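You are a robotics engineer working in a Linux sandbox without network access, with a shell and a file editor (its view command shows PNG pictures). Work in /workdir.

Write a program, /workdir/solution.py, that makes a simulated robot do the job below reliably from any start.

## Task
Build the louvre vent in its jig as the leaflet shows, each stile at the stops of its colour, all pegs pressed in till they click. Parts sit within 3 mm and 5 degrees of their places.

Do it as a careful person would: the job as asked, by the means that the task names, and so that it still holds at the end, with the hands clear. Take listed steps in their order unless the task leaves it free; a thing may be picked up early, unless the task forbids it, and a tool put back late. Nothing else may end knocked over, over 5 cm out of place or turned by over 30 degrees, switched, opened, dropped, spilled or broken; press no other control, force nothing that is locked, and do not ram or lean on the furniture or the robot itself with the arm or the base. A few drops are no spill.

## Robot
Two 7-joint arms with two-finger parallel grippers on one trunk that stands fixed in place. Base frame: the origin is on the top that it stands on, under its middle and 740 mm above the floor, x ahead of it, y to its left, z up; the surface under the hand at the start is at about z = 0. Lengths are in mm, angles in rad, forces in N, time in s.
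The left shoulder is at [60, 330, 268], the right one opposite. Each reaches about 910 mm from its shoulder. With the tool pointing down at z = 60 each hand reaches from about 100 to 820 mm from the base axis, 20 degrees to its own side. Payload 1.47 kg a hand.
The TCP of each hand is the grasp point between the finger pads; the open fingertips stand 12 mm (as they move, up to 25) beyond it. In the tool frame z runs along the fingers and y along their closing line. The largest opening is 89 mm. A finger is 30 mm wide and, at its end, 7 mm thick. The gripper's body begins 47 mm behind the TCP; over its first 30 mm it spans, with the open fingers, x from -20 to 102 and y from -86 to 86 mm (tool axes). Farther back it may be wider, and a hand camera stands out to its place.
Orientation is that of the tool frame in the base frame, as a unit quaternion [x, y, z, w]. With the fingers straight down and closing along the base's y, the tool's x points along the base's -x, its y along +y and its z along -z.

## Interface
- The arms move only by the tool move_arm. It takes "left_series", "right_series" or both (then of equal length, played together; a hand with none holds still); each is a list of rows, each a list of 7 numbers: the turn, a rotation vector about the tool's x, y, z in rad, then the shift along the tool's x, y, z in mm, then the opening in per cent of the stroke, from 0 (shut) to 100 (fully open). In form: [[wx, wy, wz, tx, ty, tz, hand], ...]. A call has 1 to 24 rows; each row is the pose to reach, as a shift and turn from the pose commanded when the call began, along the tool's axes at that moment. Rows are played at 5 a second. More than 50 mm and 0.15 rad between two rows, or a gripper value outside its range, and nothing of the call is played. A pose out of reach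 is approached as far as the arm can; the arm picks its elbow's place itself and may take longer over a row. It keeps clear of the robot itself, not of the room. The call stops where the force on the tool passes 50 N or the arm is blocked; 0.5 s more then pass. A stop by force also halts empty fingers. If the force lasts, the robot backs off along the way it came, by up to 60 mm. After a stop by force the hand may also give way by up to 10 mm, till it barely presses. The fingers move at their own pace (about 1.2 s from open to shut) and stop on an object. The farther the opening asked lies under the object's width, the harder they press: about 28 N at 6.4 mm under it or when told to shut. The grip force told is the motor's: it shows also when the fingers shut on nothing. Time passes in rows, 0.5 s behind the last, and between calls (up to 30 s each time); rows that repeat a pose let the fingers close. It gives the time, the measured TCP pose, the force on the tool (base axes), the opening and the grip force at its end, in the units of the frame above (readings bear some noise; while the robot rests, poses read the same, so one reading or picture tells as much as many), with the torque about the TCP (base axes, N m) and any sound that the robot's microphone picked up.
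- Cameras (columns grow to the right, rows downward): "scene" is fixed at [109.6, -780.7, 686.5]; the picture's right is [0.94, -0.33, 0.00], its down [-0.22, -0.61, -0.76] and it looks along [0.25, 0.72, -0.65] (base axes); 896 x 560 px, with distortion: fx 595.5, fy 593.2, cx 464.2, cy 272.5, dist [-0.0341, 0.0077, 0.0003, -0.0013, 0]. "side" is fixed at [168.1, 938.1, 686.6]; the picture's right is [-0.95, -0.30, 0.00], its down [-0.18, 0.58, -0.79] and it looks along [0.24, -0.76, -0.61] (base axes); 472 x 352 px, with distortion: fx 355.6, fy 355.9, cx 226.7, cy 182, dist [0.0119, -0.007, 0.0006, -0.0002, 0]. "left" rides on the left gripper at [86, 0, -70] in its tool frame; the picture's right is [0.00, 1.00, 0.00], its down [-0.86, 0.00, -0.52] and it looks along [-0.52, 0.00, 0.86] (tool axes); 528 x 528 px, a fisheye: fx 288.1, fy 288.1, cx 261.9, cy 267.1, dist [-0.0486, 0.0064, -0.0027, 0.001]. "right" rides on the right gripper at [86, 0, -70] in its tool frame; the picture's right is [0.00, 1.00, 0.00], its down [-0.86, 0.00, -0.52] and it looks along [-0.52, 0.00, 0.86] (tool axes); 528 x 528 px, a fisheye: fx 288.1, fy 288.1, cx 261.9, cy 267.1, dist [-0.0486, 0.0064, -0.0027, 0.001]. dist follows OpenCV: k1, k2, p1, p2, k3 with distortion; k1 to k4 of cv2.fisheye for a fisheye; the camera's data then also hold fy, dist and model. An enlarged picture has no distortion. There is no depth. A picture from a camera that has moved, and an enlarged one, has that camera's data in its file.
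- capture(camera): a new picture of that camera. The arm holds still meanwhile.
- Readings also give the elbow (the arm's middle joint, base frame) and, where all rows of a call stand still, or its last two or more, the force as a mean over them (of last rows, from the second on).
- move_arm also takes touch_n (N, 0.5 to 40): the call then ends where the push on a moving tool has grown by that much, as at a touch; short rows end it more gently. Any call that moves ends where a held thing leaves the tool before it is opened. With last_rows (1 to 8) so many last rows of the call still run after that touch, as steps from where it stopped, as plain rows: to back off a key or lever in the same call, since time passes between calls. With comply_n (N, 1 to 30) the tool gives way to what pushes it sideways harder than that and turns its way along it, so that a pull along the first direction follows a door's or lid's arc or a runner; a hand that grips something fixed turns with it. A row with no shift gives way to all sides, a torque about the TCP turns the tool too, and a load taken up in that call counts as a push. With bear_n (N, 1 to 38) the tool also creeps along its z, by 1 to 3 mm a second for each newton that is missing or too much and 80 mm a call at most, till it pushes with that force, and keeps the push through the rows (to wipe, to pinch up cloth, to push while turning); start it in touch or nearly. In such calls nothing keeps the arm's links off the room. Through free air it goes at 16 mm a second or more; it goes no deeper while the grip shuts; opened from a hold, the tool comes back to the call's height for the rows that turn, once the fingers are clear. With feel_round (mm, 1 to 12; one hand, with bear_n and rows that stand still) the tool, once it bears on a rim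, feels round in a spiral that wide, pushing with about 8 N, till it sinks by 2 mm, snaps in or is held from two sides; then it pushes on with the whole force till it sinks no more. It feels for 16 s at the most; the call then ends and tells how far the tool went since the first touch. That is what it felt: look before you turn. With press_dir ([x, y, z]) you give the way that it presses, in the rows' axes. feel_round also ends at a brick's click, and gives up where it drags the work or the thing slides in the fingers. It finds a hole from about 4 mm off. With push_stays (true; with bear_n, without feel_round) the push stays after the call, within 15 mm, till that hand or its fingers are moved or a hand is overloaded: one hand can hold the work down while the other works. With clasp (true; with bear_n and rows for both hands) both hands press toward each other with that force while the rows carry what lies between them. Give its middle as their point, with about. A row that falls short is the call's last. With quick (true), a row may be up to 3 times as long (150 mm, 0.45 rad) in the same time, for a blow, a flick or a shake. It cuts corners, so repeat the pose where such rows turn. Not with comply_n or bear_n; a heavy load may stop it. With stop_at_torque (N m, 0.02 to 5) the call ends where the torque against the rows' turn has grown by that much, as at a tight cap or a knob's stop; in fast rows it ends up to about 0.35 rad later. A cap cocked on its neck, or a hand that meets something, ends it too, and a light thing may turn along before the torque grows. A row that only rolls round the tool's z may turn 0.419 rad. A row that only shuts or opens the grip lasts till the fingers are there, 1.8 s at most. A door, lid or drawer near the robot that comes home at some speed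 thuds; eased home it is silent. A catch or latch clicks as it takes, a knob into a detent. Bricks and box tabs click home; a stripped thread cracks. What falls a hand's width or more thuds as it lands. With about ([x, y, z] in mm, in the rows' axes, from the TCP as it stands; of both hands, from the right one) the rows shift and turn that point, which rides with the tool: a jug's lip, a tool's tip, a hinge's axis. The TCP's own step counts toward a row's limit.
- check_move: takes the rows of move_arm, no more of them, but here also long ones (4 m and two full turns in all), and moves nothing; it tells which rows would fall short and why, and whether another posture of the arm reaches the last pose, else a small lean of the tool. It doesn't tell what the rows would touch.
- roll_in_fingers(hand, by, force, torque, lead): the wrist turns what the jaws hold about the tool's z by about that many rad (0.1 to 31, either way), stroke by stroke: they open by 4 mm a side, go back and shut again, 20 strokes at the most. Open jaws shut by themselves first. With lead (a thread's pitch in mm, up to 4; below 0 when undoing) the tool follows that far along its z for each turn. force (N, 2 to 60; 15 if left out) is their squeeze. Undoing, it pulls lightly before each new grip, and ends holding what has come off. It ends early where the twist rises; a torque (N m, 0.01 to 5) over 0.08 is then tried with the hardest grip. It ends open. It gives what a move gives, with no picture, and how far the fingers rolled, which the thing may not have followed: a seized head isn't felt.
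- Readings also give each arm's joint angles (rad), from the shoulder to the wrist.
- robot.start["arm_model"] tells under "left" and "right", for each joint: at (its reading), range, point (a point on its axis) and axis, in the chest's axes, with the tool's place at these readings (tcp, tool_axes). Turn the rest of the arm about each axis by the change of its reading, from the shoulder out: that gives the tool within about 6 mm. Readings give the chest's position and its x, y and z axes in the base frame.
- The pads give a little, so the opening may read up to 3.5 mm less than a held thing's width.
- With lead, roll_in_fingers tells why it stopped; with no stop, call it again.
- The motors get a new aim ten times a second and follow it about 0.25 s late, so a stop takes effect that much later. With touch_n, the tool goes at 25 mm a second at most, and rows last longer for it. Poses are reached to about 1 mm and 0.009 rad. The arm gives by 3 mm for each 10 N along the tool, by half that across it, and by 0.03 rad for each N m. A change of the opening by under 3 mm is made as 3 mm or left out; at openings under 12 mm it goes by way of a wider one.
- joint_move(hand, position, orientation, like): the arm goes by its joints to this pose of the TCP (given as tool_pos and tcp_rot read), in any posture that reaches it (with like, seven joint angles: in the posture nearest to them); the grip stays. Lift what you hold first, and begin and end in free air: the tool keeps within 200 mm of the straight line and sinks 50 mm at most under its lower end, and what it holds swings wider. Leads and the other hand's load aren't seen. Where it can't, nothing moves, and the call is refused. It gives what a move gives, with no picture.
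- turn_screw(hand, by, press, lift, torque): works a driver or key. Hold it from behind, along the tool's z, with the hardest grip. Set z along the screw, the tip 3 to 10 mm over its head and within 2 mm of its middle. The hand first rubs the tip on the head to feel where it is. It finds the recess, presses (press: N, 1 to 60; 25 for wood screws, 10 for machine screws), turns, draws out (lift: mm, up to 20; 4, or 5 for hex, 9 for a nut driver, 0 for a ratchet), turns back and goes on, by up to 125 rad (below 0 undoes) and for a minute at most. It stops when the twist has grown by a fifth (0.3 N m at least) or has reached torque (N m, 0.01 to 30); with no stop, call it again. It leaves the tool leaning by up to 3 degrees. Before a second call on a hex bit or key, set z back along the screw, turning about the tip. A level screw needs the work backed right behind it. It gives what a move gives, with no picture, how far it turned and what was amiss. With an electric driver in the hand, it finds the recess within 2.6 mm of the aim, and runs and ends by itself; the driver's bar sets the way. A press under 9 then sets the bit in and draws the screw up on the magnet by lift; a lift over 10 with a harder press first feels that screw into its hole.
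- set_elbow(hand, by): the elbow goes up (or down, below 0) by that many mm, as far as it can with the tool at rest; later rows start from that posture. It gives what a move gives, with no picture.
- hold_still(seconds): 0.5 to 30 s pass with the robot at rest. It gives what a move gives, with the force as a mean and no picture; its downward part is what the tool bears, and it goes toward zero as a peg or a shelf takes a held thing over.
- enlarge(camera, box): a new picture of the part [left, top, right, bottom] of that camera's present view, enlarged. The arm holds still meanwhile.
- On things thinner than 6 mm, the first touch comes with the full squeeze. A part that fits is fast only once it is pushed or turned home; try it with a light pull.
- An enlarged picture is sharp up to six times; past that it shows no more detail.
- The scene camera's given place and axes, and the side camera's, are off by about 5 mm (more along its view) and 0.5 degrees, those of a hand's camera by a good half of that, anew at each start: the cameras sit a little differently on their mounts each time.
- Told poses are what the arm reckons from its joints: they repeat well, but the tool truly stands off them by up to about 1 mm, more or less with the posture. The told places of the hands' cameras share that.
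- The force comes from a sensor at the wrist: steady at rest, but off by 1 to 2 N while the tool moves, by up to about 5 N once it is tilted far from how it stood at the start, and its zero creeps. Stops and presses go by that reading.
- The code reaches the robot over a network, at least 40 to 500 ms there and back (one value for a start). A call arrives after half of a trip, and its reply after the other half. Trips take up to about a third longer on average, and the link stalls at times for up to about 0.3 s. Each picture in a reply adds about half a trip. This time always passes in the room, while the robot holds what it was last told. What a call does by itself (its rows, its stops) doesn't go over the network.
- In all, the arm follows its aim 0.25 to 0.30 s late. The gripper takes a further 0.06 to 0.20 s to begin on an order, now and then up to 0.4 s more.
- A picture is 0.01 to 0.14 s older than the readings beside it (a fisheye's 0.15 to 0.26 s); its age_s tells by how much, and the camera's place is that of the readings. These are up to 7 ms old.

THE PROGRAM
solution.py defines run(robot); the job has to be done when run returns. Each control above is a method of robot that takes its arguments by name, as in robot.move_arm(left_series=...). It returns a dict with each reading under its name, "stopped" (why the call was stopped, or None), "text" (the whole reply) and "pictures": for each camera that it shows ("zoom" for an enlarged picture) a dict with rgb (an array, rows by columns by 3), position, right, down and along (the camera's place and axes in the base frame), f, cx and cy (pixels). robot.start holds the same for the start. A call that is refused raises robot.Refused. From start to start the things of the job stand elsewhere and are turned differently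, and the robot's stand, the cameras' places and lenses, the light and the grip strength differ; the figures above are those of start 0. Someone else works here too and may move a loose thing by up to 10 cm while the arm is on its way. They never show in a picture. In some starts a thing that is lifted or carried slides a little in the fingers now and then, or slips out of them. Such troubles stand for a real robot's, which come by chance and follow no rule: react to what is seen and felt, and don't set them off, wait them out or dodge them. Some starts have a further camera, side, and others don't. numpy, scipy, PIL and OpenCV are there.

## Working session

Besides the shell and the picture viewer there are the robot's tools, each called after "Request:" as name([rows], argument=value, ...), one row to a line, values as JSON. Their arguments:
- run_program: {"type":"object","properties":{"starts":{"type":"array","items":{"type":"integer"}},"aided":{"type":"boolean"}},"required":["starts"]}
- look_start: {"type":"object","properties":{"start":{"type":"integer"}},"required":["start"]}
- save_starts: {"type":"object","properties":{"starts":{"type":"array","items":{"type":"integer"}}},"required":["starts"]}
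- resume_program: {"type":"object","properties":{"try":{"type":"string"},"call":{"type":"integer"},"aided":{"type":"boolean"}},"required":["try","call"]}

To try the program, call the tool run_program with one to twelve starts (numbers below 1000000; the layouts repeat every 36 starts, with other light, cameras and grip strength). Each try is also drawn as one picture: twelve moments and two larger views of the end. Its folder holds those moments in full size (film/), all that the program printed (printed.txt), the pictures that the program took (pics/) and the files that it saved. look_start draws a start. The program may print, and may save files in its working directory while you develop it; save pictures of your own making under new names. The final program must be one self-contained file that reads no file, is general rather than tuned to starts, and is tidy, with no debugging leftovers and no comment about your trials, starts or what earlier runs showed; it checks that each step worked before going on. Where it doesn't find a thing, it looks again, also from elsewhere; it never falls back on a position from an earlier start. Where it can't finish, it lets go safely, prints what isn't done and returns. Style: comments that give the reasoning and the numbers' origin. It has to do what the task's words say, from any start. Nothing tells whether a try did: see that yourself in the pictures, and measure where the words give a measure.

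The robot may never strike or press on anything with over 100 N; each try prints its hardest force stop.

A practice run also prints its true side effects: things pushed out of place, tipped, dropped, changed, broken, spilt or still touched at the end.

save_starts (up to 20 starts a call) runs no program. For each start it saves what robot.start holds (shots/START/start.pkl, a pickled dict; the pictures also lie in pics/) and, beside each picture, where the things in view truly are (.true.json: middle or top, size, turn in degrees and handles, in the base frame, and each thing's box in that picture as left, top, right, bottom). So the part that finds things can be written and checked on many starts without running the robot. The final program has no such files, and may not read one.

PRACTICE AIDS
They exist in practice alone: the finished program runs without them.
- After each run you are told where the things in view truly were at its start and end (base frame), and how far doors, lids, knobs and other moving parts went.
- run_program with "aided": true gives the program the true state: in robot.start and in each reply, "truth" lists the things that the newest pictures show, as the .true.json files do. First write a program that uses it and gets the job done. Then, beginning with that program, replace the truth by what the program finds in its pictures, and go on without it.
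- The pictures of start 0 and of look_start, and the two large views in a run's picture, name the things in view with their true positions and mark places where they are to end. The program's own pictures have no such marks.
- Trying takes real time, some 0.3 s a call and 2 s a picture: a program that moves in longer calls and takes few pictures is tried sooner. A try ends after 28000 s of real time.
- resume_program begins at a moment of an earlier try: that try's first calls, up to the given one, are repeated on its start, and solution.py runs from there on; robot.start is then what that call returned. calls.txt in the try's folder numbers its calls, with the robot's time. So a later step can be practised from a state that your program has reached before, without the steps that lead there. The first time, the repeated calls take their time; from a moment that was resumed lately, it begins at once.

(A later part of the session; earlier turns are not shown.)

Request:
run_program(starts=[0,1,2,3,4,5,6,9], aided=true)

```text
start 0: the program ran to its end; ended at 1251 s after 887 calls; force stops 1, the hardest at 50 N; side effects: none; picture: runs/018_start0/film.png
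truly, at the start (base frame, mm): red-marked stile middle [383.0, -179.0, 20.0], turned -3.0 degrees; lapped rail middle [411.0, -323.0, 20.0], turned 90.0 degrees; cover bead middle [335.0, 402.0, 6.0], turned -4.0 degrees; blue-marked stile middle [339.0, -241.0, 20.0], turned 4.0 degrees; lapped rail middle [366.0, -413.0, 20.0], turned 77.0 degrees; cover bead middle [335.0, 534.0, 6.0], turned -151.0 degrees; louvre slat middle [242.0, 328.0, 30.0], turned 93.0 degrees; louvre slat middle [251.0, 300.0, 30.0], turned 93.0 degrees; louvre slat middle [261.0, 271.0, 30.0], turned 93.0 degrees; louvre slat middle [270.0, 242.0, 30.0], turned 93.0 degrees; louvre slat middle [279.0, 214.0, 30.0], turned 93.0 degrees; corner peg middle [472.0, 331.0, 35.0], turned -90.0 degrees; button peg middle [597.0, 386.0, 6.0], turned -50.0 degrees; corner peg middle [472.0, 297.0, 35.0], turned -90.0 degrees; button peg middle [421.0, 280.0, 6.0], turned 124.0 degrees; corner peg middle [472.0, 263.0, 35.0], turned -90.0 degrees
truly, at the end (base frame, mm): red-marked stile middle [274.0, 14.0, 32.0], turned -90.0 degrees; lapped rail middle [364.0, -102.0, 32.0], turned 90.0 degrees; cover bead middle [274.0, 14.0, 58.0], turned -91.0 degrees; blue-marked stile middle [456.0, 16.0, 32.0], turned -90.0 degrees; lapped rail middle [365.0, 132.0, 32.0], turned 90.0 degrees; cover bead middle [456.0, 16.0, 58.0], turned 90.0 degrees; louvre slat middle [365.0, -57.0, 33.0], turned 90.0 degrees; louvre slat middle [365.0, -21.0, 33.0], turned 90.0 degrees; louvre slat middle [365.0, 15.0, 33.0], turned 90.0 degrees; louvre slat middle [365.0, 51.0, 33.0], turned 90.0 degrees; louvre slat middle [365.0, 87.0, 33.0], turned 90.0 degrees; corner peg middle [274.0, 131.0, 43.0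], turned -121.0 degrees; button peg middle [456.0, -39.0, 57.0], turned 112.0 degrees; corner peg middle [456.0, 133.0, 43.0], turned -120.0 degrees; button peg middle [274.0, -39.0, 57.0], turned 10.0 degrees; corner peg middle [455.0, -101.0, 43.0], turned -123.0 degrees
[96] red stile: the red stile did not come between the fingers
[414] cover bead: the cover bead is not where it was seen
[430] cover bead: the cover bead slipped out of the fingers
[510] button peg: the button peg was not gripped
[528] button peg: the button peg slipped out of the fingers
[617] button peg: the button peg did not click
[626] button peg: the button peg is not where it was seen
[700] button peg: the button peg is not in its hole
[747] button peg: the button peg is not in its hole
[794] button peg: the button peg did not click
[799] button peg: the button peg is not where it was seen
[887] end 30 button peg 2036s cpu 160s

start 1: the program ran to its end; ended at 519 s after 343 calls; force stops 0; side effects: none; picture: runs/018_start1/film.png
truly, at the start (base frame, mm): red-marked stile middle [319.0, -197.0, 20.0], turned -4.0 degrees; lapped rail middle [286.0, -345.0, 20.0], turned 94.0 degrees; cover bead middle [503.0, 403.0, 6.0], turned -2.0 degrees; blue-marked stile middle [347.0, -257.0, 20.0], turned -1.0 degrees; lapped rail middle [408.0, -412.0, 20.0], turned -93.0 degrees; cover bead middle [271.0, 523.0, 6.0], turned -49.0 degrees; louvre slat middle [320.0, 340.0, 30.0], turned 76.0 degrees; louvre slat middle [320.0, 310.0, 30.0], turned 76.0 degrees; louvre slat middle [320.0, 280.0, 30.0], turned 76.0 degrees; louvre slat middle [320.0, 250.0, 30.0], turned 76.0 degrees; louvre slat middle [320.0, 220.0, 30.0], turned 76.0 degrees; corner peg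 middle [472.0, 331.0, 35.0], turned -90.0 degrees; button peg middle [661.0, 226.0, 6.0], turned -37.0 degrees; corner peg middle [472.0, 297.0, 35.0], turned -90.0 degrees; button peg middle [562.0, 325.0, 6.0], turned -41.0 degrees; corner peg middle [472.0, 263.0, 35.0], turned -90.0 degrees
truly, at the end (base frame, mm): red-marked stile middle [274.0, 14.0, 32.0], turned -90.0 degrees; lapped rail middle [286.0, -345.0, 20.0], turned 94.0 degrees; cover bead middle [503.0, 403.0, 6.0], turned -2.0 degrees; blue-marked stile middle [533.0, 15.0, 22.0], turned -92.0 degrees; lapped rail middle [408.0, -412.0, 20.0], turned -93.0 degrees; cover bead middle [271.0, 523.0, 6.0], turned -49.0 degrees; louvre slat middle [320.0, 339.0, 30.0], turned -104.0 degrees; louvre slat middle [239.0, -230.0, 4.0], turned 44.0 degrees; louvre slat middle [404.0, -12.0, 16.0], turned 95.0 degrees; louvre slat middle [375.0, 39.0, 16.0], turned 89.0 degrees; louvre slat middle [377.0, 81.0, 22.0], turned 80.0 degrees; corner peg middle [472.0, 331.0, 35.0], turned -90.0 degrees; button peg middle [661.0, 226.0, 6.0], turned -37.0 degrees; corner peg middle [472.0, 297.0, 35.0], turned -90.0 degrees; button peg middle [562.0, 325.0, 6.0], turned -41.0 degrees; corner peg middle [472.0, 263.0, 35.0], turned -90.0 degrees
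[209] slat 4: the slat does not go into its seat
[234] slat 4: the slat was not gripped
[253] slat 4: the slat was not gripped
[266] slat 4: the slat did not come between the fingers
[296] slat 4: the slat is not fully in its seat
[317] slat 4: the slat does not go into its seat
[337] slat 4: the slat is not where it was seen
[340] slat 4: the left hand was stopped on its way: stopped in row 4 (left hand): the arm was blocked (arm near the other arm); the commanded pose is now the measured one
[340] Traceback (most recent call last):
  File "solution.py", line 1969, in run
    (job.attempt(name, step) if hasattr(job, 'attempt') else step())
     ~~~~~~~~~~~^^^^^^^^^^^^
  File "solution.py", line 1835, in attempt
    raise Stuck("it failed eight times")
<run_path>.Stuck: it failed eight times

[343] end 9 slat 4 604s cpu 64s

start 2: the program ran to its end; ended at 1923 s after 1063 calls; force stops 0; side effects: none; picture: runs/018_start2/film.png
truly, at the start (base frame, mm): red-marked stile middle [330.0, -199.0, 20.0], turned 1.0 degrees; lapped rail middle [438.0, -358.0, 20.0], turned -88.0 degrees; cover bead middle [373.0, 414.0, 6.0], turned 4.0 degrees; blue-marked stile middle [308.0, -280.0, 20.0], turned -1.0 degrees; lapped rail middle [334.0, -436.0, 20.0], turned -90.0 degrees; cover bead middle [180.0, 499.0, 6.0], turned -113.0 degrees; louvre slat middle [255.0, 330.0, 30.0], turned 88.0 degrees; louvre slat middle [262.0, 301.0, 30.0], turned 88.0 degrees; louvre slat middle [269.0, 271.0, 30.0], turned 88.0 degrees; louvre slat middle [275.0, 242.0, 30.0], turned 88.0 degrees; louvre slat middle [282.0, 213.0, 30.0], turned 88.0 degrees; corner peg middle [472.0, 331.0, 35.0], turned -90.0 degrees; button peg middle [384.0, 290.0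, 6.0], turned -149.0 degrees; corner peg middle [472.0, 297.0, 35.0], turned -90.0 degrees; button peg middle [575.0, 204.0, 6.0], turned -28.0 degrees; corner peg middle [472.0, 263.0, 35.0], turned -90.0 degrees
truly, at the end (base frame, mm): red-marked stile middle [274.0, 15.0, 32.0], turned -90.0 degrees; lapped rail middle [365.0, -102.0, 32.0], turned -90.0 degrees; cover bead middle [275.0, 17.0, 58.0], turned -90.0 degrees; blue-marked stile middle [456.0, 15.0, 32.0], turned -90.0 degrees; lapped rail middle [365.0, 132.0, 32.0], turned -90.0 degrees; cover bead middle [457.0, 15.0, 58.0], turned 89.0 degrees; louvre slat middle [366.0, -57.0, 33.0], turned 90.0 degrees; louvre slat middle [366.0, -21.0, 33.0], turned 90.0 degrees; louvre slat middle [366.0, 15.0, 33.0], turned 90.0 degrees; louvre slat middle [366.0, 51.0, 33.0], turned 90.0 degrees; louvre slat middle [366.0, 87.0, 33.0], turned 90.0 degrees; corner peg middle [456.0, 132.0, 43.0], turned -121.0 degrees; button peg middle [323.0, 66.0, 47.0], turned -167.0 degrees; button peg middle [458.0, 69.0, 69.0], turned -40.0 degrees; corner peg middle [456.0, -102.0, 43.0], turned -147.0 degrees; button peg middle [276.0, -36.0, 69.0], turned 75.0 degrees
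[92] red stile: the red stile did not come between the fingers
[226] slat 5: the slat is not where it was seen
[441] button peg: the button peg did not come between the fingers
[459] button peg: the button peg was not gripped
[490] button peg: the button peg was not gripped
[519] button peg: the right hand was stopped on its way: stopped in row 15 (right hand): the arm was blocked (forearm on something outside); the commanded pose is now the measured one
[546] button peg: the right hand was stopped on its way: stopped in row 20 (right hand): the arm was blocked (forearm on something outside); the commanded pose is now the measured one
[575] button peg: the right hand was stopped on its way: stopped in row 12 (right hand): the arm was blocked (forearm on something outside); the commanded pose is now the measured one
[579] button peg: the right hand was stopped on its way: stopped in row 4 (right hand): the arm was blocked (forearm on something outside); the commanded pose is now the measured one
[666] button peg: the button peg is not in its hole
[1061]  "solution.py", line 1828, in attempt
    return step()
  File "solution.py", line 1783, in press_peg
    self.put_peg(shape, holder, mouth)
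    ~~~~~~~~~~~~^^^^^^^^^^^^^^^^^^^^^^
  File "solution.py", line 1742, in put_peg
    arm, turned = self.fetch(shape, holder.place @ mouth @ shift(z=-10))
                  ~~~~~~~~~~^^^^^^^^^^^^^^^^^^^^^^^^^^^^^^^^^^^^^^^^^^^^
  File "solution.py", line 1534, in fetch
    raise Stuck(f"no {shape.name} was found")
<run_path>.Stuck: no button peg was found

[1063] end 27 button peg 2252s cpu 411s

start 3: the program ran to its end; ended at 418 s after 304 calls; force stops 0; side effects: none; picture: runs/018_start3/film.png
truly, at the start (base frame, mm): red-marked stile middle [291.0, -184.0, 20.0], turned 5.0 degrees; lapped rail middle [350.0, -323.0, 20.0], turned -99.0 degrees; cover bead middle [338.0, 400.0, 6.0], turned -179.0 degrees; blue-marked stile middle [288.0, -258.0, 20.0], turned 0.0 degrees; lapped rail middle [396.0, -431.0, 20.0], turned 110.0 degrees; cover bead middle [266.0, 521.0, 6.0], turned -139.0 degrees; louvre slat middle [272.0, 333.0, 30.0], turned 69.0 degrees; louvre slat middle [268.0, 303.0, 30.0], turned 69.0 degrees; louvre slat middle [265.0, 273.0, 30.0], turned 69.0 degrees; louvre slat middle [261.0, 243.0, 30.0], turned 69.0 degrees; louvre slat middle [257.0, 213.0, 30.0], turned 69.0 degrees; corner peg middle [422.0, 331.0, 35.0], turned -90.0 degrees; button peg middle [596.0, 294.0, 6.0], turned 56.0 degrees; corner peg middle [422.0, 297.0, 35.0], turned -90.0 degrees; button peg middle [543.0, 301.0, 6.0], turned -48.0 degrees; corner peg middle [422.0, 263.0, 35.0], turned -90.0 degrees
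truly, at the end (base frame, mm): red-marked stile middle [224.0, 15.0, 32.0], turned -90.0 degrees; lapped rail middle [350.0, -323.0, 20.0], turned -99.0 degrees; cover bead middle [338.0, 400.0, 6.0], turned -179.0 degrees; blue-marked stile middle [406.0, 15.0, 32.0], turned -90.0 degrees; lapped rail middle [396.0, -431.0, 20.0], turned 110.0 degrees; cover bead middle [266.0, 521.0, 6.0], turned -139.0 degrees; louvre slat middle [272.0, 329.0, 30.0], turned -95.0 degrees; louvre slat middle [268.0, 299.0, 30.0], turned -97.0 degrees; louvre slat middle [395.0, -225.0, 4.0], turned -80.0 degrees; louvre slat middle [315.0, 51.0, 33.0], turned 90.0 degrees; louvre slat middle [315.0, 87.0, 33.0], turned 90.0 degrees; corner peg middle [422.0, 331.0, 35.0], turned -90.0 degrees; button peg middle [596.0, 294.0, 6.0], turned 56.0 degrees; corner peg middle [422.0, 297.0, 35.0], turned -90.0 degrees; button peg middle [543.0, 301.0, 6.0], turned -48.0 degrees; corner peg middle [422.0, 263.0, 35.0], turned -90.0 degrees
[97] red stile: the red stile slipped out of the fingers
[204] slat 3: the slat does not go into its seat
[220] slat 3: the slat is not where it was seen
[234] slat 3: the slat was not gripped
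[248] slat 3: the slat is not where it was seen
[260] slat 3: the slat did not come between the fingers
[269] slat 3: the slat is not where it was seen
[281] slat 3: the slat did not come between the fingers
[302] slat 3: the slat was not gripped
[302] Traceback (most recent call last):
  File "solution.py", line 1969, in run
    (job.attempt(name, step) if hasattr(job, 'attempt') else step())
     ~~~~~~~~~~~^^^^^^^^^^^^
  File "solution.py", line 1835, in attempt
    raise Stuck("it failed eight times")
<run_path>.Stuck: it failed eight times

[304] end 8 slat 3 455s cpu 46s

start 4: the program ran to its end; ended at 629 s after 368 calls; force stops 0; side effects: none; picture: runs/018_start4/film.png
truly, at the start (base frame, mm): red-marked stile middle [336.0, -202.0, 20.0], turned 0.0 degrees; lapped rail middle [313.0, -346.0, 20.0], turned -84.0 degrees; cover bead middle [348.0, 389.0, 6.0], turned -5.0 degrees; blue-marked stile middle [422.0, -267.0, 20.0], turned -7.0 degrees; lapped rail middle [413.0, -445.0, 20.0], turned 93.0 degrees; cover bead middle [368.0, 480.0, 6.0], turned 18.0 degrees; louvre slat middle [329.0, 323.0, 30.0], turned 75.0 degrees; louvre slat middle [328.0, 293.0, 30.0], turned 75.0 degrees; louvre slat middle [328.0, 263.0, 30.0], turned 75.0 degrees; louvre slat middle [328.0, 233.0, 30.0], turned 75.0 degrees; louvre slat middle [327.0, 203.0, 30.0], turned 75.0 degrees; corner peg middle [472.0, 331.0, 35.0], turned -90.0 degrees; button peg middle [565.0, 368.0, 6.0], turned 15.0 degrees; corner peg middle [472.0, 297.0, 35.0], turned -90.0 degrees; button peg middle [537.0, 296.0, 8.0], turned 170.0 degrees; corner peg middle [472.0, 263.0, 35.0], turned -90.0 degrees
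truly, at the end (base frame, mm): 
[211] slat 4: the slat does not go into its seat
[247] slat 4: the slat is not fully in its seat
[261] slat 4: the slat was not gripped
[291] slat 4: the slat does not go into its seat
[316] slat 4: no hand can bring the slat to its place
[334] slat 4: no hand can bring the slat to its place
[348] slat 4: no hand can bring the slat to its place
[366] slat 4: no hand can bring the slat to its place
[366] Traceback (most recent call last):
  File "solution.py", line 1969, in run
    (job.attempt(name, step) if hasattr(job, 'attempt') else step())
     ~~~~~~~~~~~^^^^^^^^^^^^
  File "solution.py", line 1835, in attempt
    raise Stuck("it failed eight times")
<run_path>.Stuck: it failed eight times

[368] end 9 slat 4 738s cpu 135s

start 5: the program ran to its end; ended at 507 s after 356 calls; force stops 0; side effects: pressed on post with the arm or base; picture: runs/018_start5/film.png
truly, at the start (base frame, mm): red-marked stile middle [413.0, -178.0, 20.0], turned 4.0 degrees; lapped rail middle [343.0, -316.0, 20.0], turned -91.0 degrees; cover bead middle [401.0, 426.0, 6.0], turned 2.0 degrees; blue-marked stile middle [408.0, -262.0, 20.0], turned -1.0 degrees; lapped rail middle [275.0, -418.0, 20.0], turned 74.0 degrees; cover bead middle [437.0, 506.0, 6.0], turned -169.0 degrees; louvre slat middle [253.0, 329.0, 30.0], turned 75.0 degrees; louvre slat middle [253.0, 299.0, 30.0], turned 75.0 degrees; louvre slat middle [253.0, 269.0, 30.0], turned 75.0 degrees; louvre slat middle [253.0, 239.0, 30.0], turned 75.0 degrees; louvre slat middle [253.0, 209.0, 30.0], turned 75.0 degrees; corner peg middle [417.0, 304.0, 35.0], turned -88.0 degrees; button peg middle [585.0, 323.0, 6.0], turned 61.0 degrees;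 corner peg middle [418.0, 270.0, 35.0], turned -88.0 degrees; button peg middle [639.0, 297.0, 6.0], turned -19.0 degrees; corner peg middle [420.0, 236.0, 35.0], turned -88.0 degrees
truly, at the end (base frame, mm): red-marked stile middle [274.0, 16.0, 32.0], turned -90.0 degrees; lapped rail middle [343.0, -316.0, 20.0], turned -91.0 degrees; cover bead middle [401.0, 426.0, 6.0], turned 2.0 degrees; blue-marked stile middle [456.0, 15.0, 32.0], turned -90.0 degrees; lapped rail middle [275.0, -418.0, 20.0], turned 74.0 degrees; cover bead middle [437.0, 506.0, 6.0], turned -169.0 degrees; louvre slat middle [253.0, 328.0, 30.0], turned -88.0 degrees; louvre slat middle [253.0, 298.0, 30.0], turned -88.0 degrees; louvre slat middle [253.0, 268.0, 30.0], turned -89.0 degrees; louvre slat middle [244.0, -221.0, 4.0], turned -91.0 degrees; louvre slat middle [365.0, 87.0, 33.0], turned -90.0 degrees; corner peg middle [417.0, 304.0, 35.0], turned -88.0 degrees; button peg middle [585.0, 323.0, 6.0], turned 61.0 degrees; corner peg middle [418.0, 270.0, 35.0], turned -88.0 degrees; button peg middle [639.0, 297.0, 6.0], turned -19.0 degrees; corner peg middle [420.0, 236.0, 35.0], turned -88.0 degrees
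[122] blue stile: the blue stile did not come between the fingers
[162] slat 1: the slat does not go into its seat
[198] slat 1: the slat is not fully in its seat
[213] slat 1: the slat did not come between the fingers
[251] slat 1: the slat is not fully in its seat
[272] slat 1: the slat does not go into its seat
[306] slat 1: the slat is not fully in its seat
[316] slat 1: the slat is not where it was seen
[344] slat 1: the slat does not go into its seat
[344] Traceback (most recent call last):
  File "solution.py", line 1969, in run
    (job.attempt(name, step) if hasattr(job, 'attempt') else step())
     ~~~~~~~~~~~^^^^^^^^^^^^
  File "solution.py", line 1835, in attempt
    raise Stuck("it failed eight times")
<run_path>.Stuck: it failed eight times

[356] end 6 slat 1 583s cpu 73s

start 6: the program ran to its end; ended at 659 s after 438 calls; force stops 0; side effects: none; picture: runs/018_start6/film.png
truly, at the start (base frame, mm): red-marked stile middle [345.0, -180.0, 20.0], turned -6.0 degrees; lapped rail middle [355.0, -321.0, 20.0], turned -90.0 degrees; cover bead middle [298.0, 410.0, 6.0], turned 0.0 degrees; blue-marked stile middle [310.0, -267.0, 20.0], turned 3.0 degrees; lapped rail middle [344.0, -392.0, 20.0], turned -79.0 degrees; cover bead middle [545.0, 433.0, 6.0], turned 170.0 degrees; louvre slat middle [236.0, 333.0, 30.0], turned 100.0 degrees; louvre slat middle [248.0, 306.0, 30.0], turned 100.0 degrees; louvre slat middle [261.0, 279.0, 30.0], turned 100.0 degrees; louvre slat middle [273.0, 251.0, 30.0], turned 100.0 degrees; louvre slat middle [285.0, 224.0, 30.0], turned 100.0 degrees; corner peg middle [472.0, 331.0, 35.0], turned -90.0 degrees; button peg middle [386.0, 269.0, 6.0], turned -139.0 degrees; corner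 peg middle [472.0, 297.0, 35.0], turned -90.0 degrees; button peg middle [614.0, 236.0, 6.0], turned -26.0 degrees; corner peg middle [472.0, 263.0, 35.0], turned -90.0 degrees
truly, at the end (base frame, mm): red-marked stile middle [274.0, 14.0, 32.0], turned -90.0 degrees; lapped rail middle [355.0, -321.0, 20.0], turned -90.0 degrees; cover bead middle [298.0, 410.0, 6.0], turned 0.0 degrees; blue-marked stile middle [456.0, 14.0, 32.0], turned -90.0 degrees; lapped rail middle [344.0, -392.0, 20.0], turned -79.0 degrees; cover bead middle [545.0, 433.0, 6.0], turned 170.0 degrees; louvre slat middle [295.0, -228.0, 10.0], turned -76.0 degrees; louvre slat middle [366.0, 14.0, 33.0], turned 90.0 degrees; louvre slat middle [366.0, 50.0, 33.0], turned 90.0 degrees; louvre slat middle [365.0, 86.0, 33.0], turned 90.0 degrees; louvre slat middle [404.0, -226.0, 4.0], turned -81.0 degrees; corner peg middle [472.0, 331.0, 35.0], turned -90.0 degrees; button peg middle [386.0, 269.0, 6.0], turned -139.0 degrees; corner peg middle [472.0, 297.0, 35.0], turned -90.0 degrees; button peg middle [614.0, 236.0, 6.0], turned -26.0 degrees; corner peg middle [472.0, 263.0, 35.0], turned -90.0 degrees
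[143] slat 1: the slat does not go into its seat
[212] slat 3: the slat did not come between the fingers
[224] slat 3: the slat did not come between the fingers
[241] slat 3: the slat is not where it was seen
[255] slat 3: the slat was not gripped
[298] slat 4: the slat did not come between the fingers
[334] slat 4: the slat does not go into its seat
[357] slat 4: the slat is not where it was seen
[372] slat 4: the slat was not gripped
[389] slat 4: the slat was not gripped
[412] slat 4: the slat slipped out of the fingers
[422] slat 4: the slat is not where it was seen
[434] slat 4: the slat did not come between the fingers
[434] Traceback (most recent call last):
  File "solution.py", line 1969, in run
    (job.attempt(name, step) if hasattr(job, 'attempt') else step())
     ~~~~~~~~~~~^^^^^^^^^^^^
  File "solution.py", line 1835, in attempt
    raise Stuck("it failed eight times")
<run_path>.Stuck: it failed eight times

[438] end 9 slat 4 771s cpu 129s

start 9: the program ran to its end; ended at 179 s after 113 calls; force stops 0; side effects: none; picture: runs/018_start9/film.png
truly, at the start (base frame, mm): red-marked stile middle [361.0, -179.0, 20.0], turned 0.0 degrees; lapped rail middle [318.0, -307.0, 20.0], turned -97.0 degrees; cover bead middle [361.0, 396.0, 6.0], turned 2.0 degrees; blue-marked stile middle [341.0, -238.0, 20.0], turned -4.0 degrees; lapped rail middle [428.0, -425.0, 20.0], turned -127.0 degrees; cover bead middle [245.0, 468.0, 6.0], turned -10.0 degrees; louvre slat middle [353.0, 327.0, 30.0], turned 73.0 degrees; louvre slat middle [351.0, 297.0, 30.0], turned 73.0 degrees; louvre slat middle [350.0, 267.0, 30.0], turned 73.0 degrees; louvre slat middle [348.0, 237.0, 30.0], turned 73.0 degrees; louvre slat middle [347.0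, 207.0, 30.0], turned 73.0 degrees; corner peg middle [472.0, 336.0, 35.0], turned -89.0 degrees; button peg middle [542.0, 389.0, 6.0], turned 31.0 degrees; corner peg middle [472.0, 302.0, 35.0], turned -89.0 degrees; button peg middle [697.0, 229.0, 6.0], turned 59.0 degrees; corner peg middle [473.0, 268.0, 35.0], turned -89.0 degrees
truly, at the end (base frame, mm): red-marked stile middle [327.0, -13.0, 32.0], turned -72.0 degrees; lapped rail middle [318.0, -307.0, 20.0], turned -97.0 degrees; cover bead middle [361.0, 396.0, 6.0], turned 2.0 degrees; blue-marked stile middle [341.0, -238.0, 20.0], turned -4.0 degrees; lapped rail middle [428.0, -425.0, 20.0], turned -127.0 degrees; cover bead middle [245.0, 468.0, 6.0], turned -10.0 degrees; louvre slat middle [353.0, 327.0, 30.0], turned 73.0 degrees; louvre slat middle [351.0, 297.0, 30.0], turned 73.0 degrees; louvre slat middle [350.0, 267.0, 30.0], turned 73.0 degrees; louvre slat middle [348.0, 237.0, 30.0], turned 73.0 degrees; louvre slat middle [347.0, 207.0, 30.0], turned 73.0 degrees; corner peg middle [472.0, 336.0, 35.0], turned -89.0 degrees; button peg middle [542.0, 389.0, 6.0], turned 31.0 degrees; corner peg middle [472.0, 302.0, 35.0], turned -89.0 degrees; button peg middle [697.0, 229.0, 6.0], turned 59.0 degrees; corner peg middle [473.0, 268.0, 35.0], turned -89.0 degrees
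[96] red stile: the red stile slipped out of the fingers
[105] red stile: no hand can bring the red stile to its place
[105] red stile: no hand can bring the red stile to its place
[109] red stile: no hand can bring the red stile to its place
[109] red stile: no hand can bring the red stile to its place
[111] red stile: no hand can bring the red stile to its place
[111] red stile: no hand can bring the red stile to its place
[113] red stile: no hand can bring the red stile to its place
[113] Traceback (most recent call last):
  File "solution.py", line 1969, in run
    (job.attempt(name, step) if hasattr(job, 'attempt') else step())
     ~~~~~~~~~~~^^^^^^^^^^^^
  File "solution.py", line 1835, in attempt
    raise Stuck("it failed eight times")
<run_path>.Stuck: it failed eight times

[113] end 4 red stile 221s cpu 61s
```

```bash
cd /workdir/runs; for s in 0 1 2 3 4 5 6; do echo "--- $s"; awk '/===== .* slat 1/,/===== .* rail/' 018_start$s/notes.txt | grep -E "=====| in <|held|inspect s|!!" | cut -c1-150 | head -34; done
```

```text
--- 0
[140] ===== 6 slat 1 204s
[153] held 0.76 <[ 0.4  0.  -0.2] [ 0.3 -1.  -0.2]>
[153]       true-est held [ 1.7  1.8 -0.5]
[157] in <[ 0.1 -0.5 -0.3] [1.4 0.1 1.9]> [ 1.1 -0.9  1.3]
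[162] inspect slat 0.88 <[-0.2  0.   0.1] [-0.5 -0.4 -1.5]> 1.77
[162] ===== 7 slat 2 251s
[174] held 0.89 <[ 0.4 -0.  -0.3] [ 0.3 -1.   1. ]>
[174]       true-est held [1.4 0.6 0.7]
[178] in <[-0.1 -0.4 -0.1] [ 0.  -0.2  0. ]> [-2.1 -7.9  8.3]
[183] inspect slat 0.90 <[-0.3 -0.   0.1] [ 0.9 -0.4  0.4]> 1.20
[183] ===== 8 slat 3 291s
[195] held 0.90 <[ 0.4  0.  -0.2] [-0.3 -1.2  0.5]>
[195]       true-est held [1.7 1.  0.5]
[199] in <[ 0.2 -0.6  0.1] [ 0.5 -0.2  0.3]> [-0.3 -8.   5.3]
[204] inspect slat 0.94 <[-0.2  0.  -0. ] [-0.4 -0.6 -1.4]> 1.65
[204] ===== 9 slat 4 336s
[216] held 0.91 <[ 0.3 -0.  -0.2] [ 0.  -0.9  0.7]>
[216]       true-est held [1.8 0.6 0.5]
[220] in <[ 0.1 -0.3  0. ] [ 0.6  0.1 -0.3]> [-1.4 -6.6  7.2]
[225] inspect slat 0.91 <[ 0.5 -0.   0.2] [-0.3  0.1 -1.3]> 1.52
[225] ===== 10 slat 5 381s
[237] held 0.87 <[ 0.3  0.  -0.2] [ 0.2 -0.8  1.2]>
[237]       true-est held [1.8 0.5 0.4]
[241] in <[ 0.1 -0.2 -0. ] [ 0.8 -0.3 -0.2]> [-1.5 -6.5  7.1]
[246] inspect slat 0.92 <[ 0.1 -0.  -0. ] [-0.3 -0.1 -1.6]> 1.59
[246] ===== 11 rail 429s
--- 1
[125] ===== 6 slat 1 186s
[141] held 0.85 <[-0.1 -0.  -0.2] [ 0.4  0.2 -0. ]>
[141]       true-est held [1.  0.6 0. ]
[145] in <[ 0.1  0.4 -0. ] [ 0.4  0.2 -0.5]> [-0.2 -2.9  4.5]
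[150] inspect slat 0.87 <[0.1 0.  0.3] [-0.4 -0.3 -0.6]> 1.07
[150] ===== 7 slat 2 234s
[162] held 0.85 <[-0.  -0.  -0.3] [-0.2 -0.3  0.4]>
[162]       true-est held [1.1 0.2 0.1]
[166] in <[-0.2  0.2  0.2] [0.3 0.  0.2]> [ 0.5 -4.6  3.3]
[171] inspect slat 0.88 <[ 0.7 -0.   0.1] [-0.5  0.1 -0.2]> 0.75
[171] ===== 8 slat 3 275s
[183] held 0.89 <[-0.  -0.   0.1] [ 0.4 -0.1  0.8]>
[183]       true-est held [-0.1  1.1 -0.2]
[187] in <[-0.1  0.1  0.1] [ 0.7  0.1 -0. ]> [ 0.6 -4.9  2.9]
[192] inspect slat 0.88 <[ 0.8 -0.   0.1] [-0.2  0.  -0.5]> 0.67
[192] ===== 9 slat 4 319s
[204] held 0.88 <[-0.1 -0.  -0.2] [0.4 0.  0.6]>
[204]       true-est held [-0.3  0.9  0.1]
[208] in <[0.  0.1 0.1] [0.2 2.  7.5]> [-1.4 -6.5 16.9]
[209] !! slat 4: the slat does not go into its seat
[234] !! slat 4: the slat was not gripped
[253] !! slat 4: the slat was not gripped
[266] !! slat 4: the slat did not come between the fingers
[287] held 0.93 <[ 0.2 -0.   0.2] [-0.2  0.3 -0.4]>
[287]       true-est held [-1.8  0.7 -1.4]
[291] in <[-0.1 -0.1 -0.2] [ 0.9  0.1 37.3]> [0.3 1.3 2.8]
[296] inspect slat 0.48 <[-0.9 -0.  -0. ] [-2.2 -2.   0.3]> 3.23
[296] !! slat 4: the slat is not fully in its seat
[312] held 0.75 <[-0. -0. -0.] [-2.9 -0.1  0.8]>
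[312]       true-est held [ 1.   3.8 -3.9]
[316] in <[ 0.2 -0.7  0.8] [1.1 2.5 7.4]> [0.8 0.4 1.2]
[317] !! slat 4: the slat does not go into its seat
[337] !! slat 4: the slat is not where it was seen
[340] !! slat 4: the left hand was stopped on its way: stopped in row 4 (left hand): the arm was blocked (arm near the other arm); the commanded pose 
--- 2
[136] ===== 6 slat 1 230s
[149] held 0.85 <[ 0.3 -0.  -0.4] [-0.3 -1.5  1. ]>
[149]       true-est held [-0.5  0.8  1.6]
[153] in <[ 0.2  0.1 -0. ] [-0.   0.5 -0.5]> [-2.6 -5.7  8.6]
[158] inspect slat 0.86 <[-0.1  0.   0.2] [ 0.1 -0.1 -1.1]> 1.22
[158] ===== 7 slat 2 283s
[170] held 0.81 <[ 0.2 -0.  -0. ] [ 0.2 -0.8  0.6]>
[170]       true-est held [ 0.  -0.3  1. ]
[174] in <[ 0.1 -0.3 -0. ] [ 0.3 -0.   0. ]> [-4.1 -6.1  8.5]
[179] inspect slat 0.92 <[-0.4 -0.   0. ] [-0.1 -0.4 -1. ]> 1.23
[179] ===== 8 slat 3 336s
[191] held 0.75 <[ 0.2  0.  -0. ] [-0.3 -1.   0.6]>
[191]       true-est held [-0.5  0.6  0.9]
[195] in <[ 0.1 -0.1  0.1] [-0.2  0.1 -0.3]> [-3.7 -5.6  7.6]
[200] inspect slat 0.93 <[-0.2 -0.  -0.1] [ 0.1 -0.2 -1.1]> 1.19
[200] ===== 9 slat 4 386s
[212] held 0.77 <[ 0.1  0.  -0.1] [-0.4 -0.5  1.2]>
[212]       true-est held [-0.4  0.6  1.1]
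[216] in <[-0.  -0.2  0. ] [-0.1  0.4  0.1]> [-0.4 -0.3  1.3]
[221] inspect slat 0.93 <[-0.1 -0.  -0.2] [ 0.  -0.1 -1.1]> 1.22
[221] ===== 10 slat 5 445s
[226] !! slat 5: the slat is not where it was seen
[243] held 0.86 <[ 0.4  0.  -0.3] [ 0.3 -1.8  1.4]>
[243]       true-est held [-1.6  0.8  0.7]
[247] in <[0.3 0.  0. ] [ 0.8 -0.  -0.1]> [-2.8 -6.5  8.3]
[252] inspect slat 0.91 <[ 0.  0. -0.] [ 0.2  0.  -1.2]> 1.24
[252] ===== 11 rail 509s
--- 3
[144] ===== 6 slat 1 218s
[157] held 0.90 <[-0.  -0.  -0.2] [-0.   0.3  0.1]>
[157]       true-est held [-1.7  0.6 -0.1]
[161] in <[ 0.  -0.  -0.1] [ 0.2 -0.3 -0.3]> [-2.7 -6.5  8.7]
[166] inspect slat 0.89 <[ 0.2 -0.   0.1] [ 0.7  0.1 -0.9]> 1.15
[166] ===== 7 slat 2 264s
[178] held 0.91 <[ 0.   0.  -0.1] [0.2 0.1 0.2]>
[178]       true-est held [-0.9  0.3 -0. ]
[182] in <[ 0.1 -0.1  0.1] [0.5 0.4 0.1]> [-0.7 -5.6  5.2]
[187] inspect slat 0.92 <[0.9 0.  0. ] [ 0.5  0.7 -0.6]> 1.34
[187] ===== 8 slat 3 308s
[199] held 0.89 <[-0.   0.  -0.2] [-0.3 -0.1  0. ]>
[199]       true-est held [-1.5 -0.2  0.3]
[203] in <[0.1 0.6 0.1] [ 0.4  0.5 10.2]> [-0.9 -0.5 -0.4]
[204] !! slat 3: the slat does not go into its seat
[220] !! slat 3: the slat is not where it was seen
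[234] !! slat 3: the slat was not gripped
[248] !! slat 3: the slat is not where it was seen
[260] !! slat 3: the slat did not come between the fingers
[269] !! slat 3: the slat is not where it was seen
[281] !! slat 3: the slat did not come between the fingers
[302] !! slat 3: the slat was not gripped
[302] !! Traceback (most recent call last): /   File "solution.py", line 1969, in run /     (job.attempt(name, step) if hasattr(job, 'attempt') else s
[304] !! end 8 slat 3 455s cpu 46s
--- 4
[127] ===== 6 slat 1 195s
[143] held 0.78 <[0.2 0.  0.1] [ 0.1 -0.4 -0.2]>
[143]       true-est held [ 0.4 -0.4 -0.1]
[147] in <[-0.4 -0.1 -0.1] [ 0.8  0.  -0.4]> [ 0.7 -3.4  4.2]
[152] inspect slat 0.86 <[-0.  0.  0.] [ 0.6  0.3 -1.2]> 1.39
[152] ===== 7 slat 2 241s
[164] held 0.85 <[-0.3 -0.  -0.4] [0.1 1.  0.2]>
[164]       true-est held [ 0.1 -0.8 -0.7]
[168] in <[-0.1 -0.2 -0.1] [ 0.5 -0.   0.1]> [-0.9 -3.1  6.2]
[173] inspect slat 0.87 <[ 0.3 -0.  -0. ] [-0.3 -0.1 -0.9]> 1.05
[173] ===== 8 slat 3 283s
[185] held 0.80 <[-0.3 -0.  -0. ] [-0.1  0.8  0. ]>
[185]       true-est held [ 0.3 -0.3 -1. ]
[189] in <[-0.1 -0.2 -0. ] [ 0.3 -0.  -0.2]> [-0.3 -4.2  4.2]
[194] inspect slat 0.85 <[ 0.1 -0.  -0.1] [-0.2 -0.3 -1.1]> 1.21
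[194] ===== 9 slat 4 326s
[206] held 0.88 <[ 0.4  0.  -0.3] [ 0.1 -1.5  0.4]>
[206]       true-est held [ 0.1 -0.8 -0.9]
[210] in <[ 0.2  0.4 -0.2] [-1.2  0.4  6.8]> [-1.4  1.4  3.6]
[211] !! slat 4: the slat does not go into its seat
[238] held 0.84 <[ 0.3 -0.1  0. ] [-0.9  0.8  0.3]>
[238]       true-est held [ 1.3 -0.3  1.1]
[242] in <[ 0.1 -0.   0.1] [ 0.6 -0.5 37.4]> [ 0.5 -0.2  2. ]
[247] inspect slat 0.41 <[-0.5 -0.   0.8] [-0.9 -3.4  0.9]> 5.00
[247] !! slat 4: the slat is not fully in its seat
[261] !! slat 4: the slat was not gripped
[286] held 0.73 <[-0.4  0.  -0.5] [ 2.9 -0.   0.3]>
[286]       true-est held [0.5 0.1 0.9]
[290] in <[ 0.4  0.1 -0. ] [ 1.  -0.4 43.8]> [-1.2  2.2 -0.4]
[291] !! slat 4: the slat does not go into its seat
[316] !! slat 4: no hand can bring the slat to its place
[334] !! slat 4: no hand can bring the slat to its place
[348] !! slat 4: no hand can bring the slat to its place
[366] !! slat 4: no hand can bring the slat to its place
--- 5
[145] ===== 6 slat 1 190s
[157] held 0.80 <[-0.1 -0.  -0.5] [ 0.1  0.  -0.8]>
[157]       true-est held [ 0.5 -1.3  0.3]
[161] in <[0.1 0.2 0.3] [0.5 0.5 7.8]> [ 0.2  2.3 -0.6]
[162] !! slat 1: the slat does not go into its seat
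[189] held 0.76 <[-0.4 -0.   0.3] [1.  0.5 2. ]>
[189]       true-est held [ 0.5 -1.2  1.2]
[193] in <[0.  0.  0.1] [-0.2 -0.6 37.5]> [-1.5 -2.4 -0.5]
[198] inspect slat 0.47 <[-0.4 -0.  -0.1] [ 0.7 -1.7 -0.6]> 2.17
[198] !! slat 1: the slat is not fully in its seat
[213] !! slat 1: the slat did not come between the fingers
[242] held 0.86 <[-0.2  0.3 -0.3] [0.1 0.  0.7]>
[242]       true-est held [-0.6  0.7 -0.4]
[246] in <[-0.1  0.2  0.1] [ 0.2 -0.6 37.8]> [-0.6 -1.8 -1.4]
[251] inspect slat 0.66 <[ 1.  -0.  -0.3] [ 1.9 -3.1 -0. ]> 4.36
[251] !! slat 1: the slat is not fully in its seat
[267] held 0.77 <[-0.1  0.  -0.3] [ 4.2 -0.1 -4.8]>
[267]       true-est held [-5.3  2.7 -3. ]
[271] in <[ 0.2  0.2 -0.5] [ 1.3  1.2 17.9]> [ 0.8 -0.7  1.1]
[272] !! slat 1: the slat does not go into its seat
[297] held 0.78 <[0.5 0.1 0.6] [-0.6 -0.  -0.6]>
[297]       true-est held [-0.2  0.9 -0.2]
[301] in <[-0.1  0.4 -0.3] [-0.7 -1.1 38. ]> [-0.2 -1.9 -1.4]
[306] inspect slat 0.61 <[0.5 0.  0. ] [-4.3 -1.6 -0.4]> 4.69
[306] !! slat 1: the slat is not fully in its seat
[316] !! slat 1: the slat is not where it was seen
[339] held 0.76 <[ 0.1  0.  -0.2] [ 0.8 -0.3 -0.8]>
[339]       true-est held [ 0.6 -1.2  0.3]
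[343] in <[0.2 0.1 0.1] [ 0.6 -1.1 43.1]> [ 1.3  2.5 -0.9]
[344] !! slat 1: the slat does not go into its seat
[344] !! Traceback (most recent call last): /   File "solution.py", line 1969, in run /     (job.attempt(name, step) if hasattr(job, 'attempt') else s
[356] !! end 6 slat 1 583s cpu 73s
--- 6
[125] ===== 6 slat 1 175s
[138] held 0.87 <[ 0.2 -0.  -0.4] [-0.9 -0.6 -0.2]>
[138]       true-est held [ 1.7 -0.6  0.7]
[142] in <[0.4 0.1 0.1] [0.6 0.3 9.1]> [-1.   1.2  1.3]
[143] !! slat 1: the slat does not go into its seat
[169] held 0.84 <[-0.2  0.  -0.1] [ 0.4  0.6 -1.1]>
[169]       true-est held [-0.2 -0.5  0.7]
[173] in <[-0.2 -0.  -0.1] [-0.1 -0.2 -1.1]> [-2.4 -0.8  2.5]
[178] inspect slat 0.85 <[ 0.2  0.  -0.2] [ 1.5 -0.4  1.6]> 2.33
[178] ===== 7 slat 2 279s
[191] held 0.85 <[ 0.1 -0.  -0.2] [-0.4 -0.9 -0.1]>
[191]       true-est held [-1.  -0.9  0.1]
[195] in <[-0.2  0.  -0.2] [-0.3 -0.2  0.5]> [-2.5 -2.2  3.4]
[200] inspect slat 0.84 <[ 0.3  0.  -0.1] [0.3 0.3 0.5]> 0.84
[200] ===== 8 slat 3 325s
[212] !! slat 3: the slat did not come between the fingers
[224] !! slat 3: the slat did not come between the fingers
[241] !! slat 3: the slat is not where it was seen
[255] !! slat 3: the slat was not gripped
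[274] held 0.82 <[ 0.1 -0.  -0.2] [-0.2 -0.8 -0.3]>
[274]       true-est held [-0.5 -0.7 -0.1]
[278] in <[-0.2  0.1  0.1] [0.3 0.4 1. ]> [-2.3 -4.2  3.9]
[283] inspect slat 0.86 <[ 0.2  0.  -0.3] [0.3 0.1 0.4]> 0.90
[283] ===== 9 slat 4 476s
[298] !! slat 4: the slat did not come between the fingers
[329] held 0.74 <[-0.8 -0.  -0.1] [-3.7 -0.8  0. ]>
[329]       true-est held [-5.   1.8 -3.4]
[333] in <[-0.4 -0.7 -0.3] [ 3.9  2.9 30.7]> [-1.5 -0.6  0.2]
[334] !! slat 4: the slat does not go into its seat
[357] !! slat 4: the slat is not where it was seen
[372] !! slat 4: the slat was not gripped
[389] !! slat 4: the slat was not gripped
[412] !! slat 4: the slat slipped out of the fingers
[422] !! slat 4: the slat is not where it was seen
```

```bash
cd /workdir/runs; p(){ grep -E "^($2) " 018_start$1/log.txt | cut -c1-420; echo; }; p 1 "206|207|208"; p 3 "202|203"; p 4 "209|210"; p 5 "160|161"; p 6 "141|142"; p 6 "195"; sed -n 1,200p ../src/b0_shape.py | grep -n -i -A22 "GROOVE_PITCH *=\|^def stile" | head -90
```

```text
206 move_arm left {'left_series': 10, 'touch_n': 14} 4.8s 291.0 [355.3 -72.   87.9] [ 0.  -0.4  0. ] 8.0 [ 0.86  0.89  0.39  1.24 -0.56  1.83  1.31] None
207 move_arm left {'left_series': 5, 'touch_n': 14} 5.8s 292.8 [353.5 -71.9  83.8] [-3.2 -0.6  9.3] 8.0 [ 0.87  0.9   0.39  1.25 -0.56  1.82  1.32] None
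208 move_arm left {'left_series': 13, 'touch_n': 14} 8.3s 296.1 [353.8 -43.8  58.5] [-1.4 -6.5 16.9] 8.0 [ 0.81  0.84  0.39  1.42 -0.56  1.71  1.34] None

202 move_arm right {'right_series': 5, 'touch_n': 14} 4.8s 295.6 [305.3 -33.7  82. ] [-5.9 -2.6  7.4] 7.9 [ 0.52 -0.09  0.18  2.75  1.72  0.59 -0.88] None
203 move_arm right {'right_series': 13, 'touch_n': 14} 6.6s 298.8 [306.   -9.9  59. ] [-0.9 -0.5 -0.4] 7.9 [ 0.54  0.05  0.2   2.67  1.82  0.57 -0.97] stopped in row 12 (right hand): the force on the tool changed by as much as was asked; the commanded pose now lies on the row's line, as far along as the tool got {'stopped in row 12 (right hand)': "the force on the tool changed by as much as was asked; the commanded p

209 move_arm left {'left_series': 5, 'touch_n': 14} 6.3s 298.3 [353.6 -71.6  83.9] [-3.  -2.2  9.3] 8.0 [ 0.81  0.92  0.48  1.23 -0.62  1.85  1.35] None
210 move_arm left {'left_series': 13, 'touch_n': 14} 10.2s 301.9 [352.7 -44.5  56.9] [-1.4  1.4  3.6] 8.0 [ 0.75  0.89  0.48  1.39 -0.61  1.75  1.37] stopped in row 13 (left hand): the force on the tool changed by as much as was asked; the commanded pose now lies on the row's line, as far along as the tool got {'stopped in row 13 (left hand)': "the force on the tool changed by as much as was asked; the commanded pose

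160 move_arm right {'right_series': 5, 'touch_n': 14} 4.1s 188.8 [351.8  38.1  81.6] [-2.3  1.   5. ] 7.9 [-0.01  0.2   0.79  2.47  1.68  0.41 -0.84] None
161 move_arm right {'right_series': 13, 'touch_n': 14} 7.9s 192.1 [352.8  63.1  57.7] [ 0.2  2.3 -0.6] 7.9 [ 0.07  0.36  0.78  2.37  1.75  0.32 -0.95] stopped in row 13 (right hand): the force on the tool changed by as much as was asked; the commanded pose now lies on the row's line, as far along as the tool got {'stopped in row 13 (right hand)': "the force on the tool changed by as much as was asked; the commanded p

141 move_arm right {'right_series': 5, 'touch_n': 14} 3.6s 174.4 [352.3  39.8  80.8] [-4.  -1.   5.7] 8.0 [ 0.19  0.17  0.6   2.47  1.7   0.45 -0.84] None
142 move_arm right {'right_series': 13, 'touch_n': 14} 7.8s 177.5 [353.2  63.7  57.1] [-1.   1.2  1.3] 8.0 [ 0.23  0.32  0.6   2.38  1.78  0.38 -0.93] stopped in row 13 (right hand): the force on the tool changed by as much as was asked; the commanded pose now lies on the row's line, as far along as the tool got {'stopped in row 13 (right hand)': "the force on the tool changed by as much as was asked; the commanded p

195 move_arm left {'left_series': 13, 'touch_n': 14} 8.2s 259.7 [337.3  32.5  50.6] [-2.5 -2.2  3.4] 8.0 [ 0.86  0.6   0.2   1.83 -0.46  1.47 -1.85] None
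```

```bash
cd /workdir/runs; awk '/slat 3: the slat does not go/,0' 018_start3/notes.txt | cut -c1-170 | head -60; ls 018_start3 | tail -40 | tr '\n' ' '; ls 018_start3/pics | tail -5; grep -n "GROOVE\|^SLAT\|FRAME_TOP\|PLATE" ../src/b0_shape.py | head -30
```

```text
[204] !! slat 3: the slat does not go into its seat
[215] confirm rail right 0.85 <[1.2 0.1 0.2] [-0.4  0.8 -0.2]>
[215]       true-est take [-1.5 -0.1 -0. ]
[215] cand slat [  97.18 -226.13   22.86] 0.57 0.59 1.00
[215] cand slat [ 102.41 -250.26   24.26] 0.59 0.60 1.00
[215] cand slat [ 100.96 -234.92   29.98] 0.52 0.60 1.00
[215] cand slat [-23.43  52.13  31.47] 0.63 0.68 1.00
[215] cand slat [ 99.7  -58.09  31.71] 0.49 0.19 1.00
[215] cand slat [ 85.17 -60.84  30.27] 0.54 0.47 1.00
[215] cand slat [19.27 29.8  30.33] 0.59 0.12 1.00
[215] cand slat [  -4.35 -159.31   28.48] 0.54 0.10 1.00
[217] take <[-180.    0.    0.] [-12.    0.   26.8]> (8, 16.5, np.float64(0.0))
[220] confirm slat right 0.38 <[-2.1  0.  -0.2] [ 4.  -4.4  4.9]>
[220] !! slat 3: the slat is not where it was seen
[224] confirm rail right 0.84 <[0.3 0.1 0.1] [ 0.2 -0.   0.1]>
[224]       true-est take [-1.3 -0.3 -0.1]
[224] cand slat [12.95 20.55 31.57] 0.58 0.91 1.00
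[224] cand slat [  99.89 -226.28   22.33] 0.59 0.60 1.00
[224] cand slat [ 106.23 -253.37   24.51] 0.72 0.60 1.00
[224] cand slat [ 104.24 -235.83   29.49] 0.51 0.57 1.00
[224] cand slat [ 84.35 -62.03  31.01] 0.52 0.42 1.00
[224] cand slat [ 80.61 -82.38  38.16] 0.46 0.40 1.00
[224] cand slat [   0.43 -160.38   29.4 ] 0.53 0.12 1.00
[226] take <[-180.    0.    0.] [-12.    0.   26.8]> (8, 16.5, np.float64(0.0))
[229] confirm slat right 0.51 <[-0.1  0.  -0. ] [ 2.1 -0.1  4.2]>
[231] confirm slat right 0.50 <[-0.4 -0.   0.1] [-0.2 -0.2 -0. ]>
[234] !! slat 3: the slat was not gripped
[243] confirm rail right 0.87 <[-1.   0.2 -0. ] [ 0.1 -0.4  0.1]>
[243]       true-est take [-1.2 -0.4 -0.2]
[243] cand slat [ 102.97 -258.57   24.94] 0.62 0.60 1.00
[243] cand slat [  96.72 -231.43   22.36] 0.52 0.23 1.00
[243] cand slat [  99.86 -246.87   25.99] 0.48 0.60 1.00
[243] cand slat [100.14 -63.53  33.72] 0.40 0.18 1.00
[243] cand slat [ 83.52 -68.61  34.59] 0.49 0.37 1.00
[243] cand slat [-89.73 -18.93  28.04] 0.73 0.54 1.00
[243] cand slat [ 74.73 -93.95  28.98] 0.48 0.31 1.00
[245] take <[-180.    0.    0.] [ 8.   0.  26.8]> (8, 16.5, np.float64(0.6666666666666666))
[248] confirm slat right 0.47 <[ 0.9  0.  -0.1] [-1.8  2.5  2. ]>
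[248] !! slat 3: the slat is not where it was seen
[252] confirm rail right 0.87 <[0.7 0.  0.1] [-0.4  0.5  0.2]>
[252]       true-est take [-1.6 -0.1 -0.4]
[252] cand slat [  99.98 -227.16   22.71] 0.59 0.51 1.00
[252] cand slat [ 106.29 -254.29   24.76] 0.72 0.60 1.00
[252] cand slat [ 104.01 -236.78   29.7 ] 0.52 0.57 1.00
[252] cand slat [ 86.41 -63.43  31.91] 0.50 0.40 1.00
[252] cand slat [   3.14 -165.22   31.8 ] 0.46 0.32 1.00
[252] cand slat [13.99  6.49 29.  ] 0.62 0.20 1.00
[254] take <[-180.    0.    0.] [ 8.   0.  26.8]> (8, 16.5, np.float64(0.6666666666666666))
[257] confirm slat right 0.54 <[-0.3  0.  -0.1] [ 0.7 -7.5  1.2]>
[259] confirm slat right 0.21 <[-0.4 -0.   0.8] [-0.1 -0.5 -1.3]>
[260] !! slat 3: the slat did not come between the fingers
[264] confirm rail right 0.87 <[ 0.2 -0.1 -0. ] [-0.  -0.1 -0.1]>
[264]       true-est take [-1.7 -0.3 -0.4]
[264] cand slat [ 100.93 -226.95   22.77] 0.59 0.59 1.00
[264] cand slat [ 107.65 -254.     25.61] 0.72 0.60 1.00
[264] cand slat [ 104.91 -236.9    29.61] 0.51 0.59 1.00
[264] cand slat [ 84.53 -63.42  31.87] 0.53 0.40 1.00
[266] take <[-180.    0.    0.] [-32.    0.   26.8]> (8, 16.5, np.float64(0.6666666666666666))
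[269] confirm slat right 0.49 <[-0.2  0.  -0.1] [-4.  -0.   4.3]>
[269] !! slat 3: the slat is not where it was seen
o0152_take.jpg o0157_held.jpg o0166_inspect.jpg o0171_take.jpg o0173_take.jpg o0178_held.jpg o0187_inspect.jpg o0192_take.jpg o0194_take.jpg o0199_held.jpg o0215_take.jpg o0220_take.jpg o0224_take.jpg o0229_take.jpg o0231_take.jpg o0243_take.jpg o0248_take.jpg o0252_take.jpg o0257_take.jpg o0259_take.jpg o0264_take.jpg o0269_take.jpg o0273_take.jpg o0278_take.jpg o0280_take.jpg o0292_take.jpg o0297_take.jpg o0299_take.jpg pics printed.txt solution.py state00_0.pkl state01_0.pkl state02_57.pkl state03_61.pkl state04_85.pkl state05_121.pkl state06_144.pkl state07_166.pkl state08_187.pkl 328_right.png
333_right.json
333_right.png
335_right.json
335_right.png
152:PLATE = 12.0                    # the plate's thickness
153:FRAME_TOP = PLATE + 40          # the top of stiles and rails in the jig
156:GROOVE_PITCH, GROOVE_MOUTH = 36.0, 19.0     # a groove's mouth lies that far beyond its pitch mark
157:GROOVE_WIDTH, GROOVE_LENGTH = 8.9, 49.5     # the grooves slant by 45 degrees
165:    jig.rectangle(-125, 125, -152, 152, PLATE)
166:    jig.solid(-125, 125, -152, 152, 0, PLATE)
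168:        jig.ring(116 * a, 0, PLATE, 3.75)
169:        jig.ring(0, 142 * a, PLATE, 3.75)
171:            jig.patch("blue" if a > 0 else "red", 113 * a, 118 * a, 68 * b, 112 * b, PLATE + 10)
176:                    jig.rectangle(*corners, PLATE + z, 4.0)
178:                        jig.solid(*corners, PLATE, PLATE + z)
202:        mouth = np.array([k * GROOVE_PITCH + GROOVE_MOUTH, 16 * grooved, 40])
203:        lips = [mouth + a * GROOVE_WIDTH / 2 ** 0.5 * EX for a in (-1, 1)]
204:        ends = [mouth + GROOVE_LENGTH * down + a * GROOVE_WIDTH / 2 * across for a in (-1, 1)]
```

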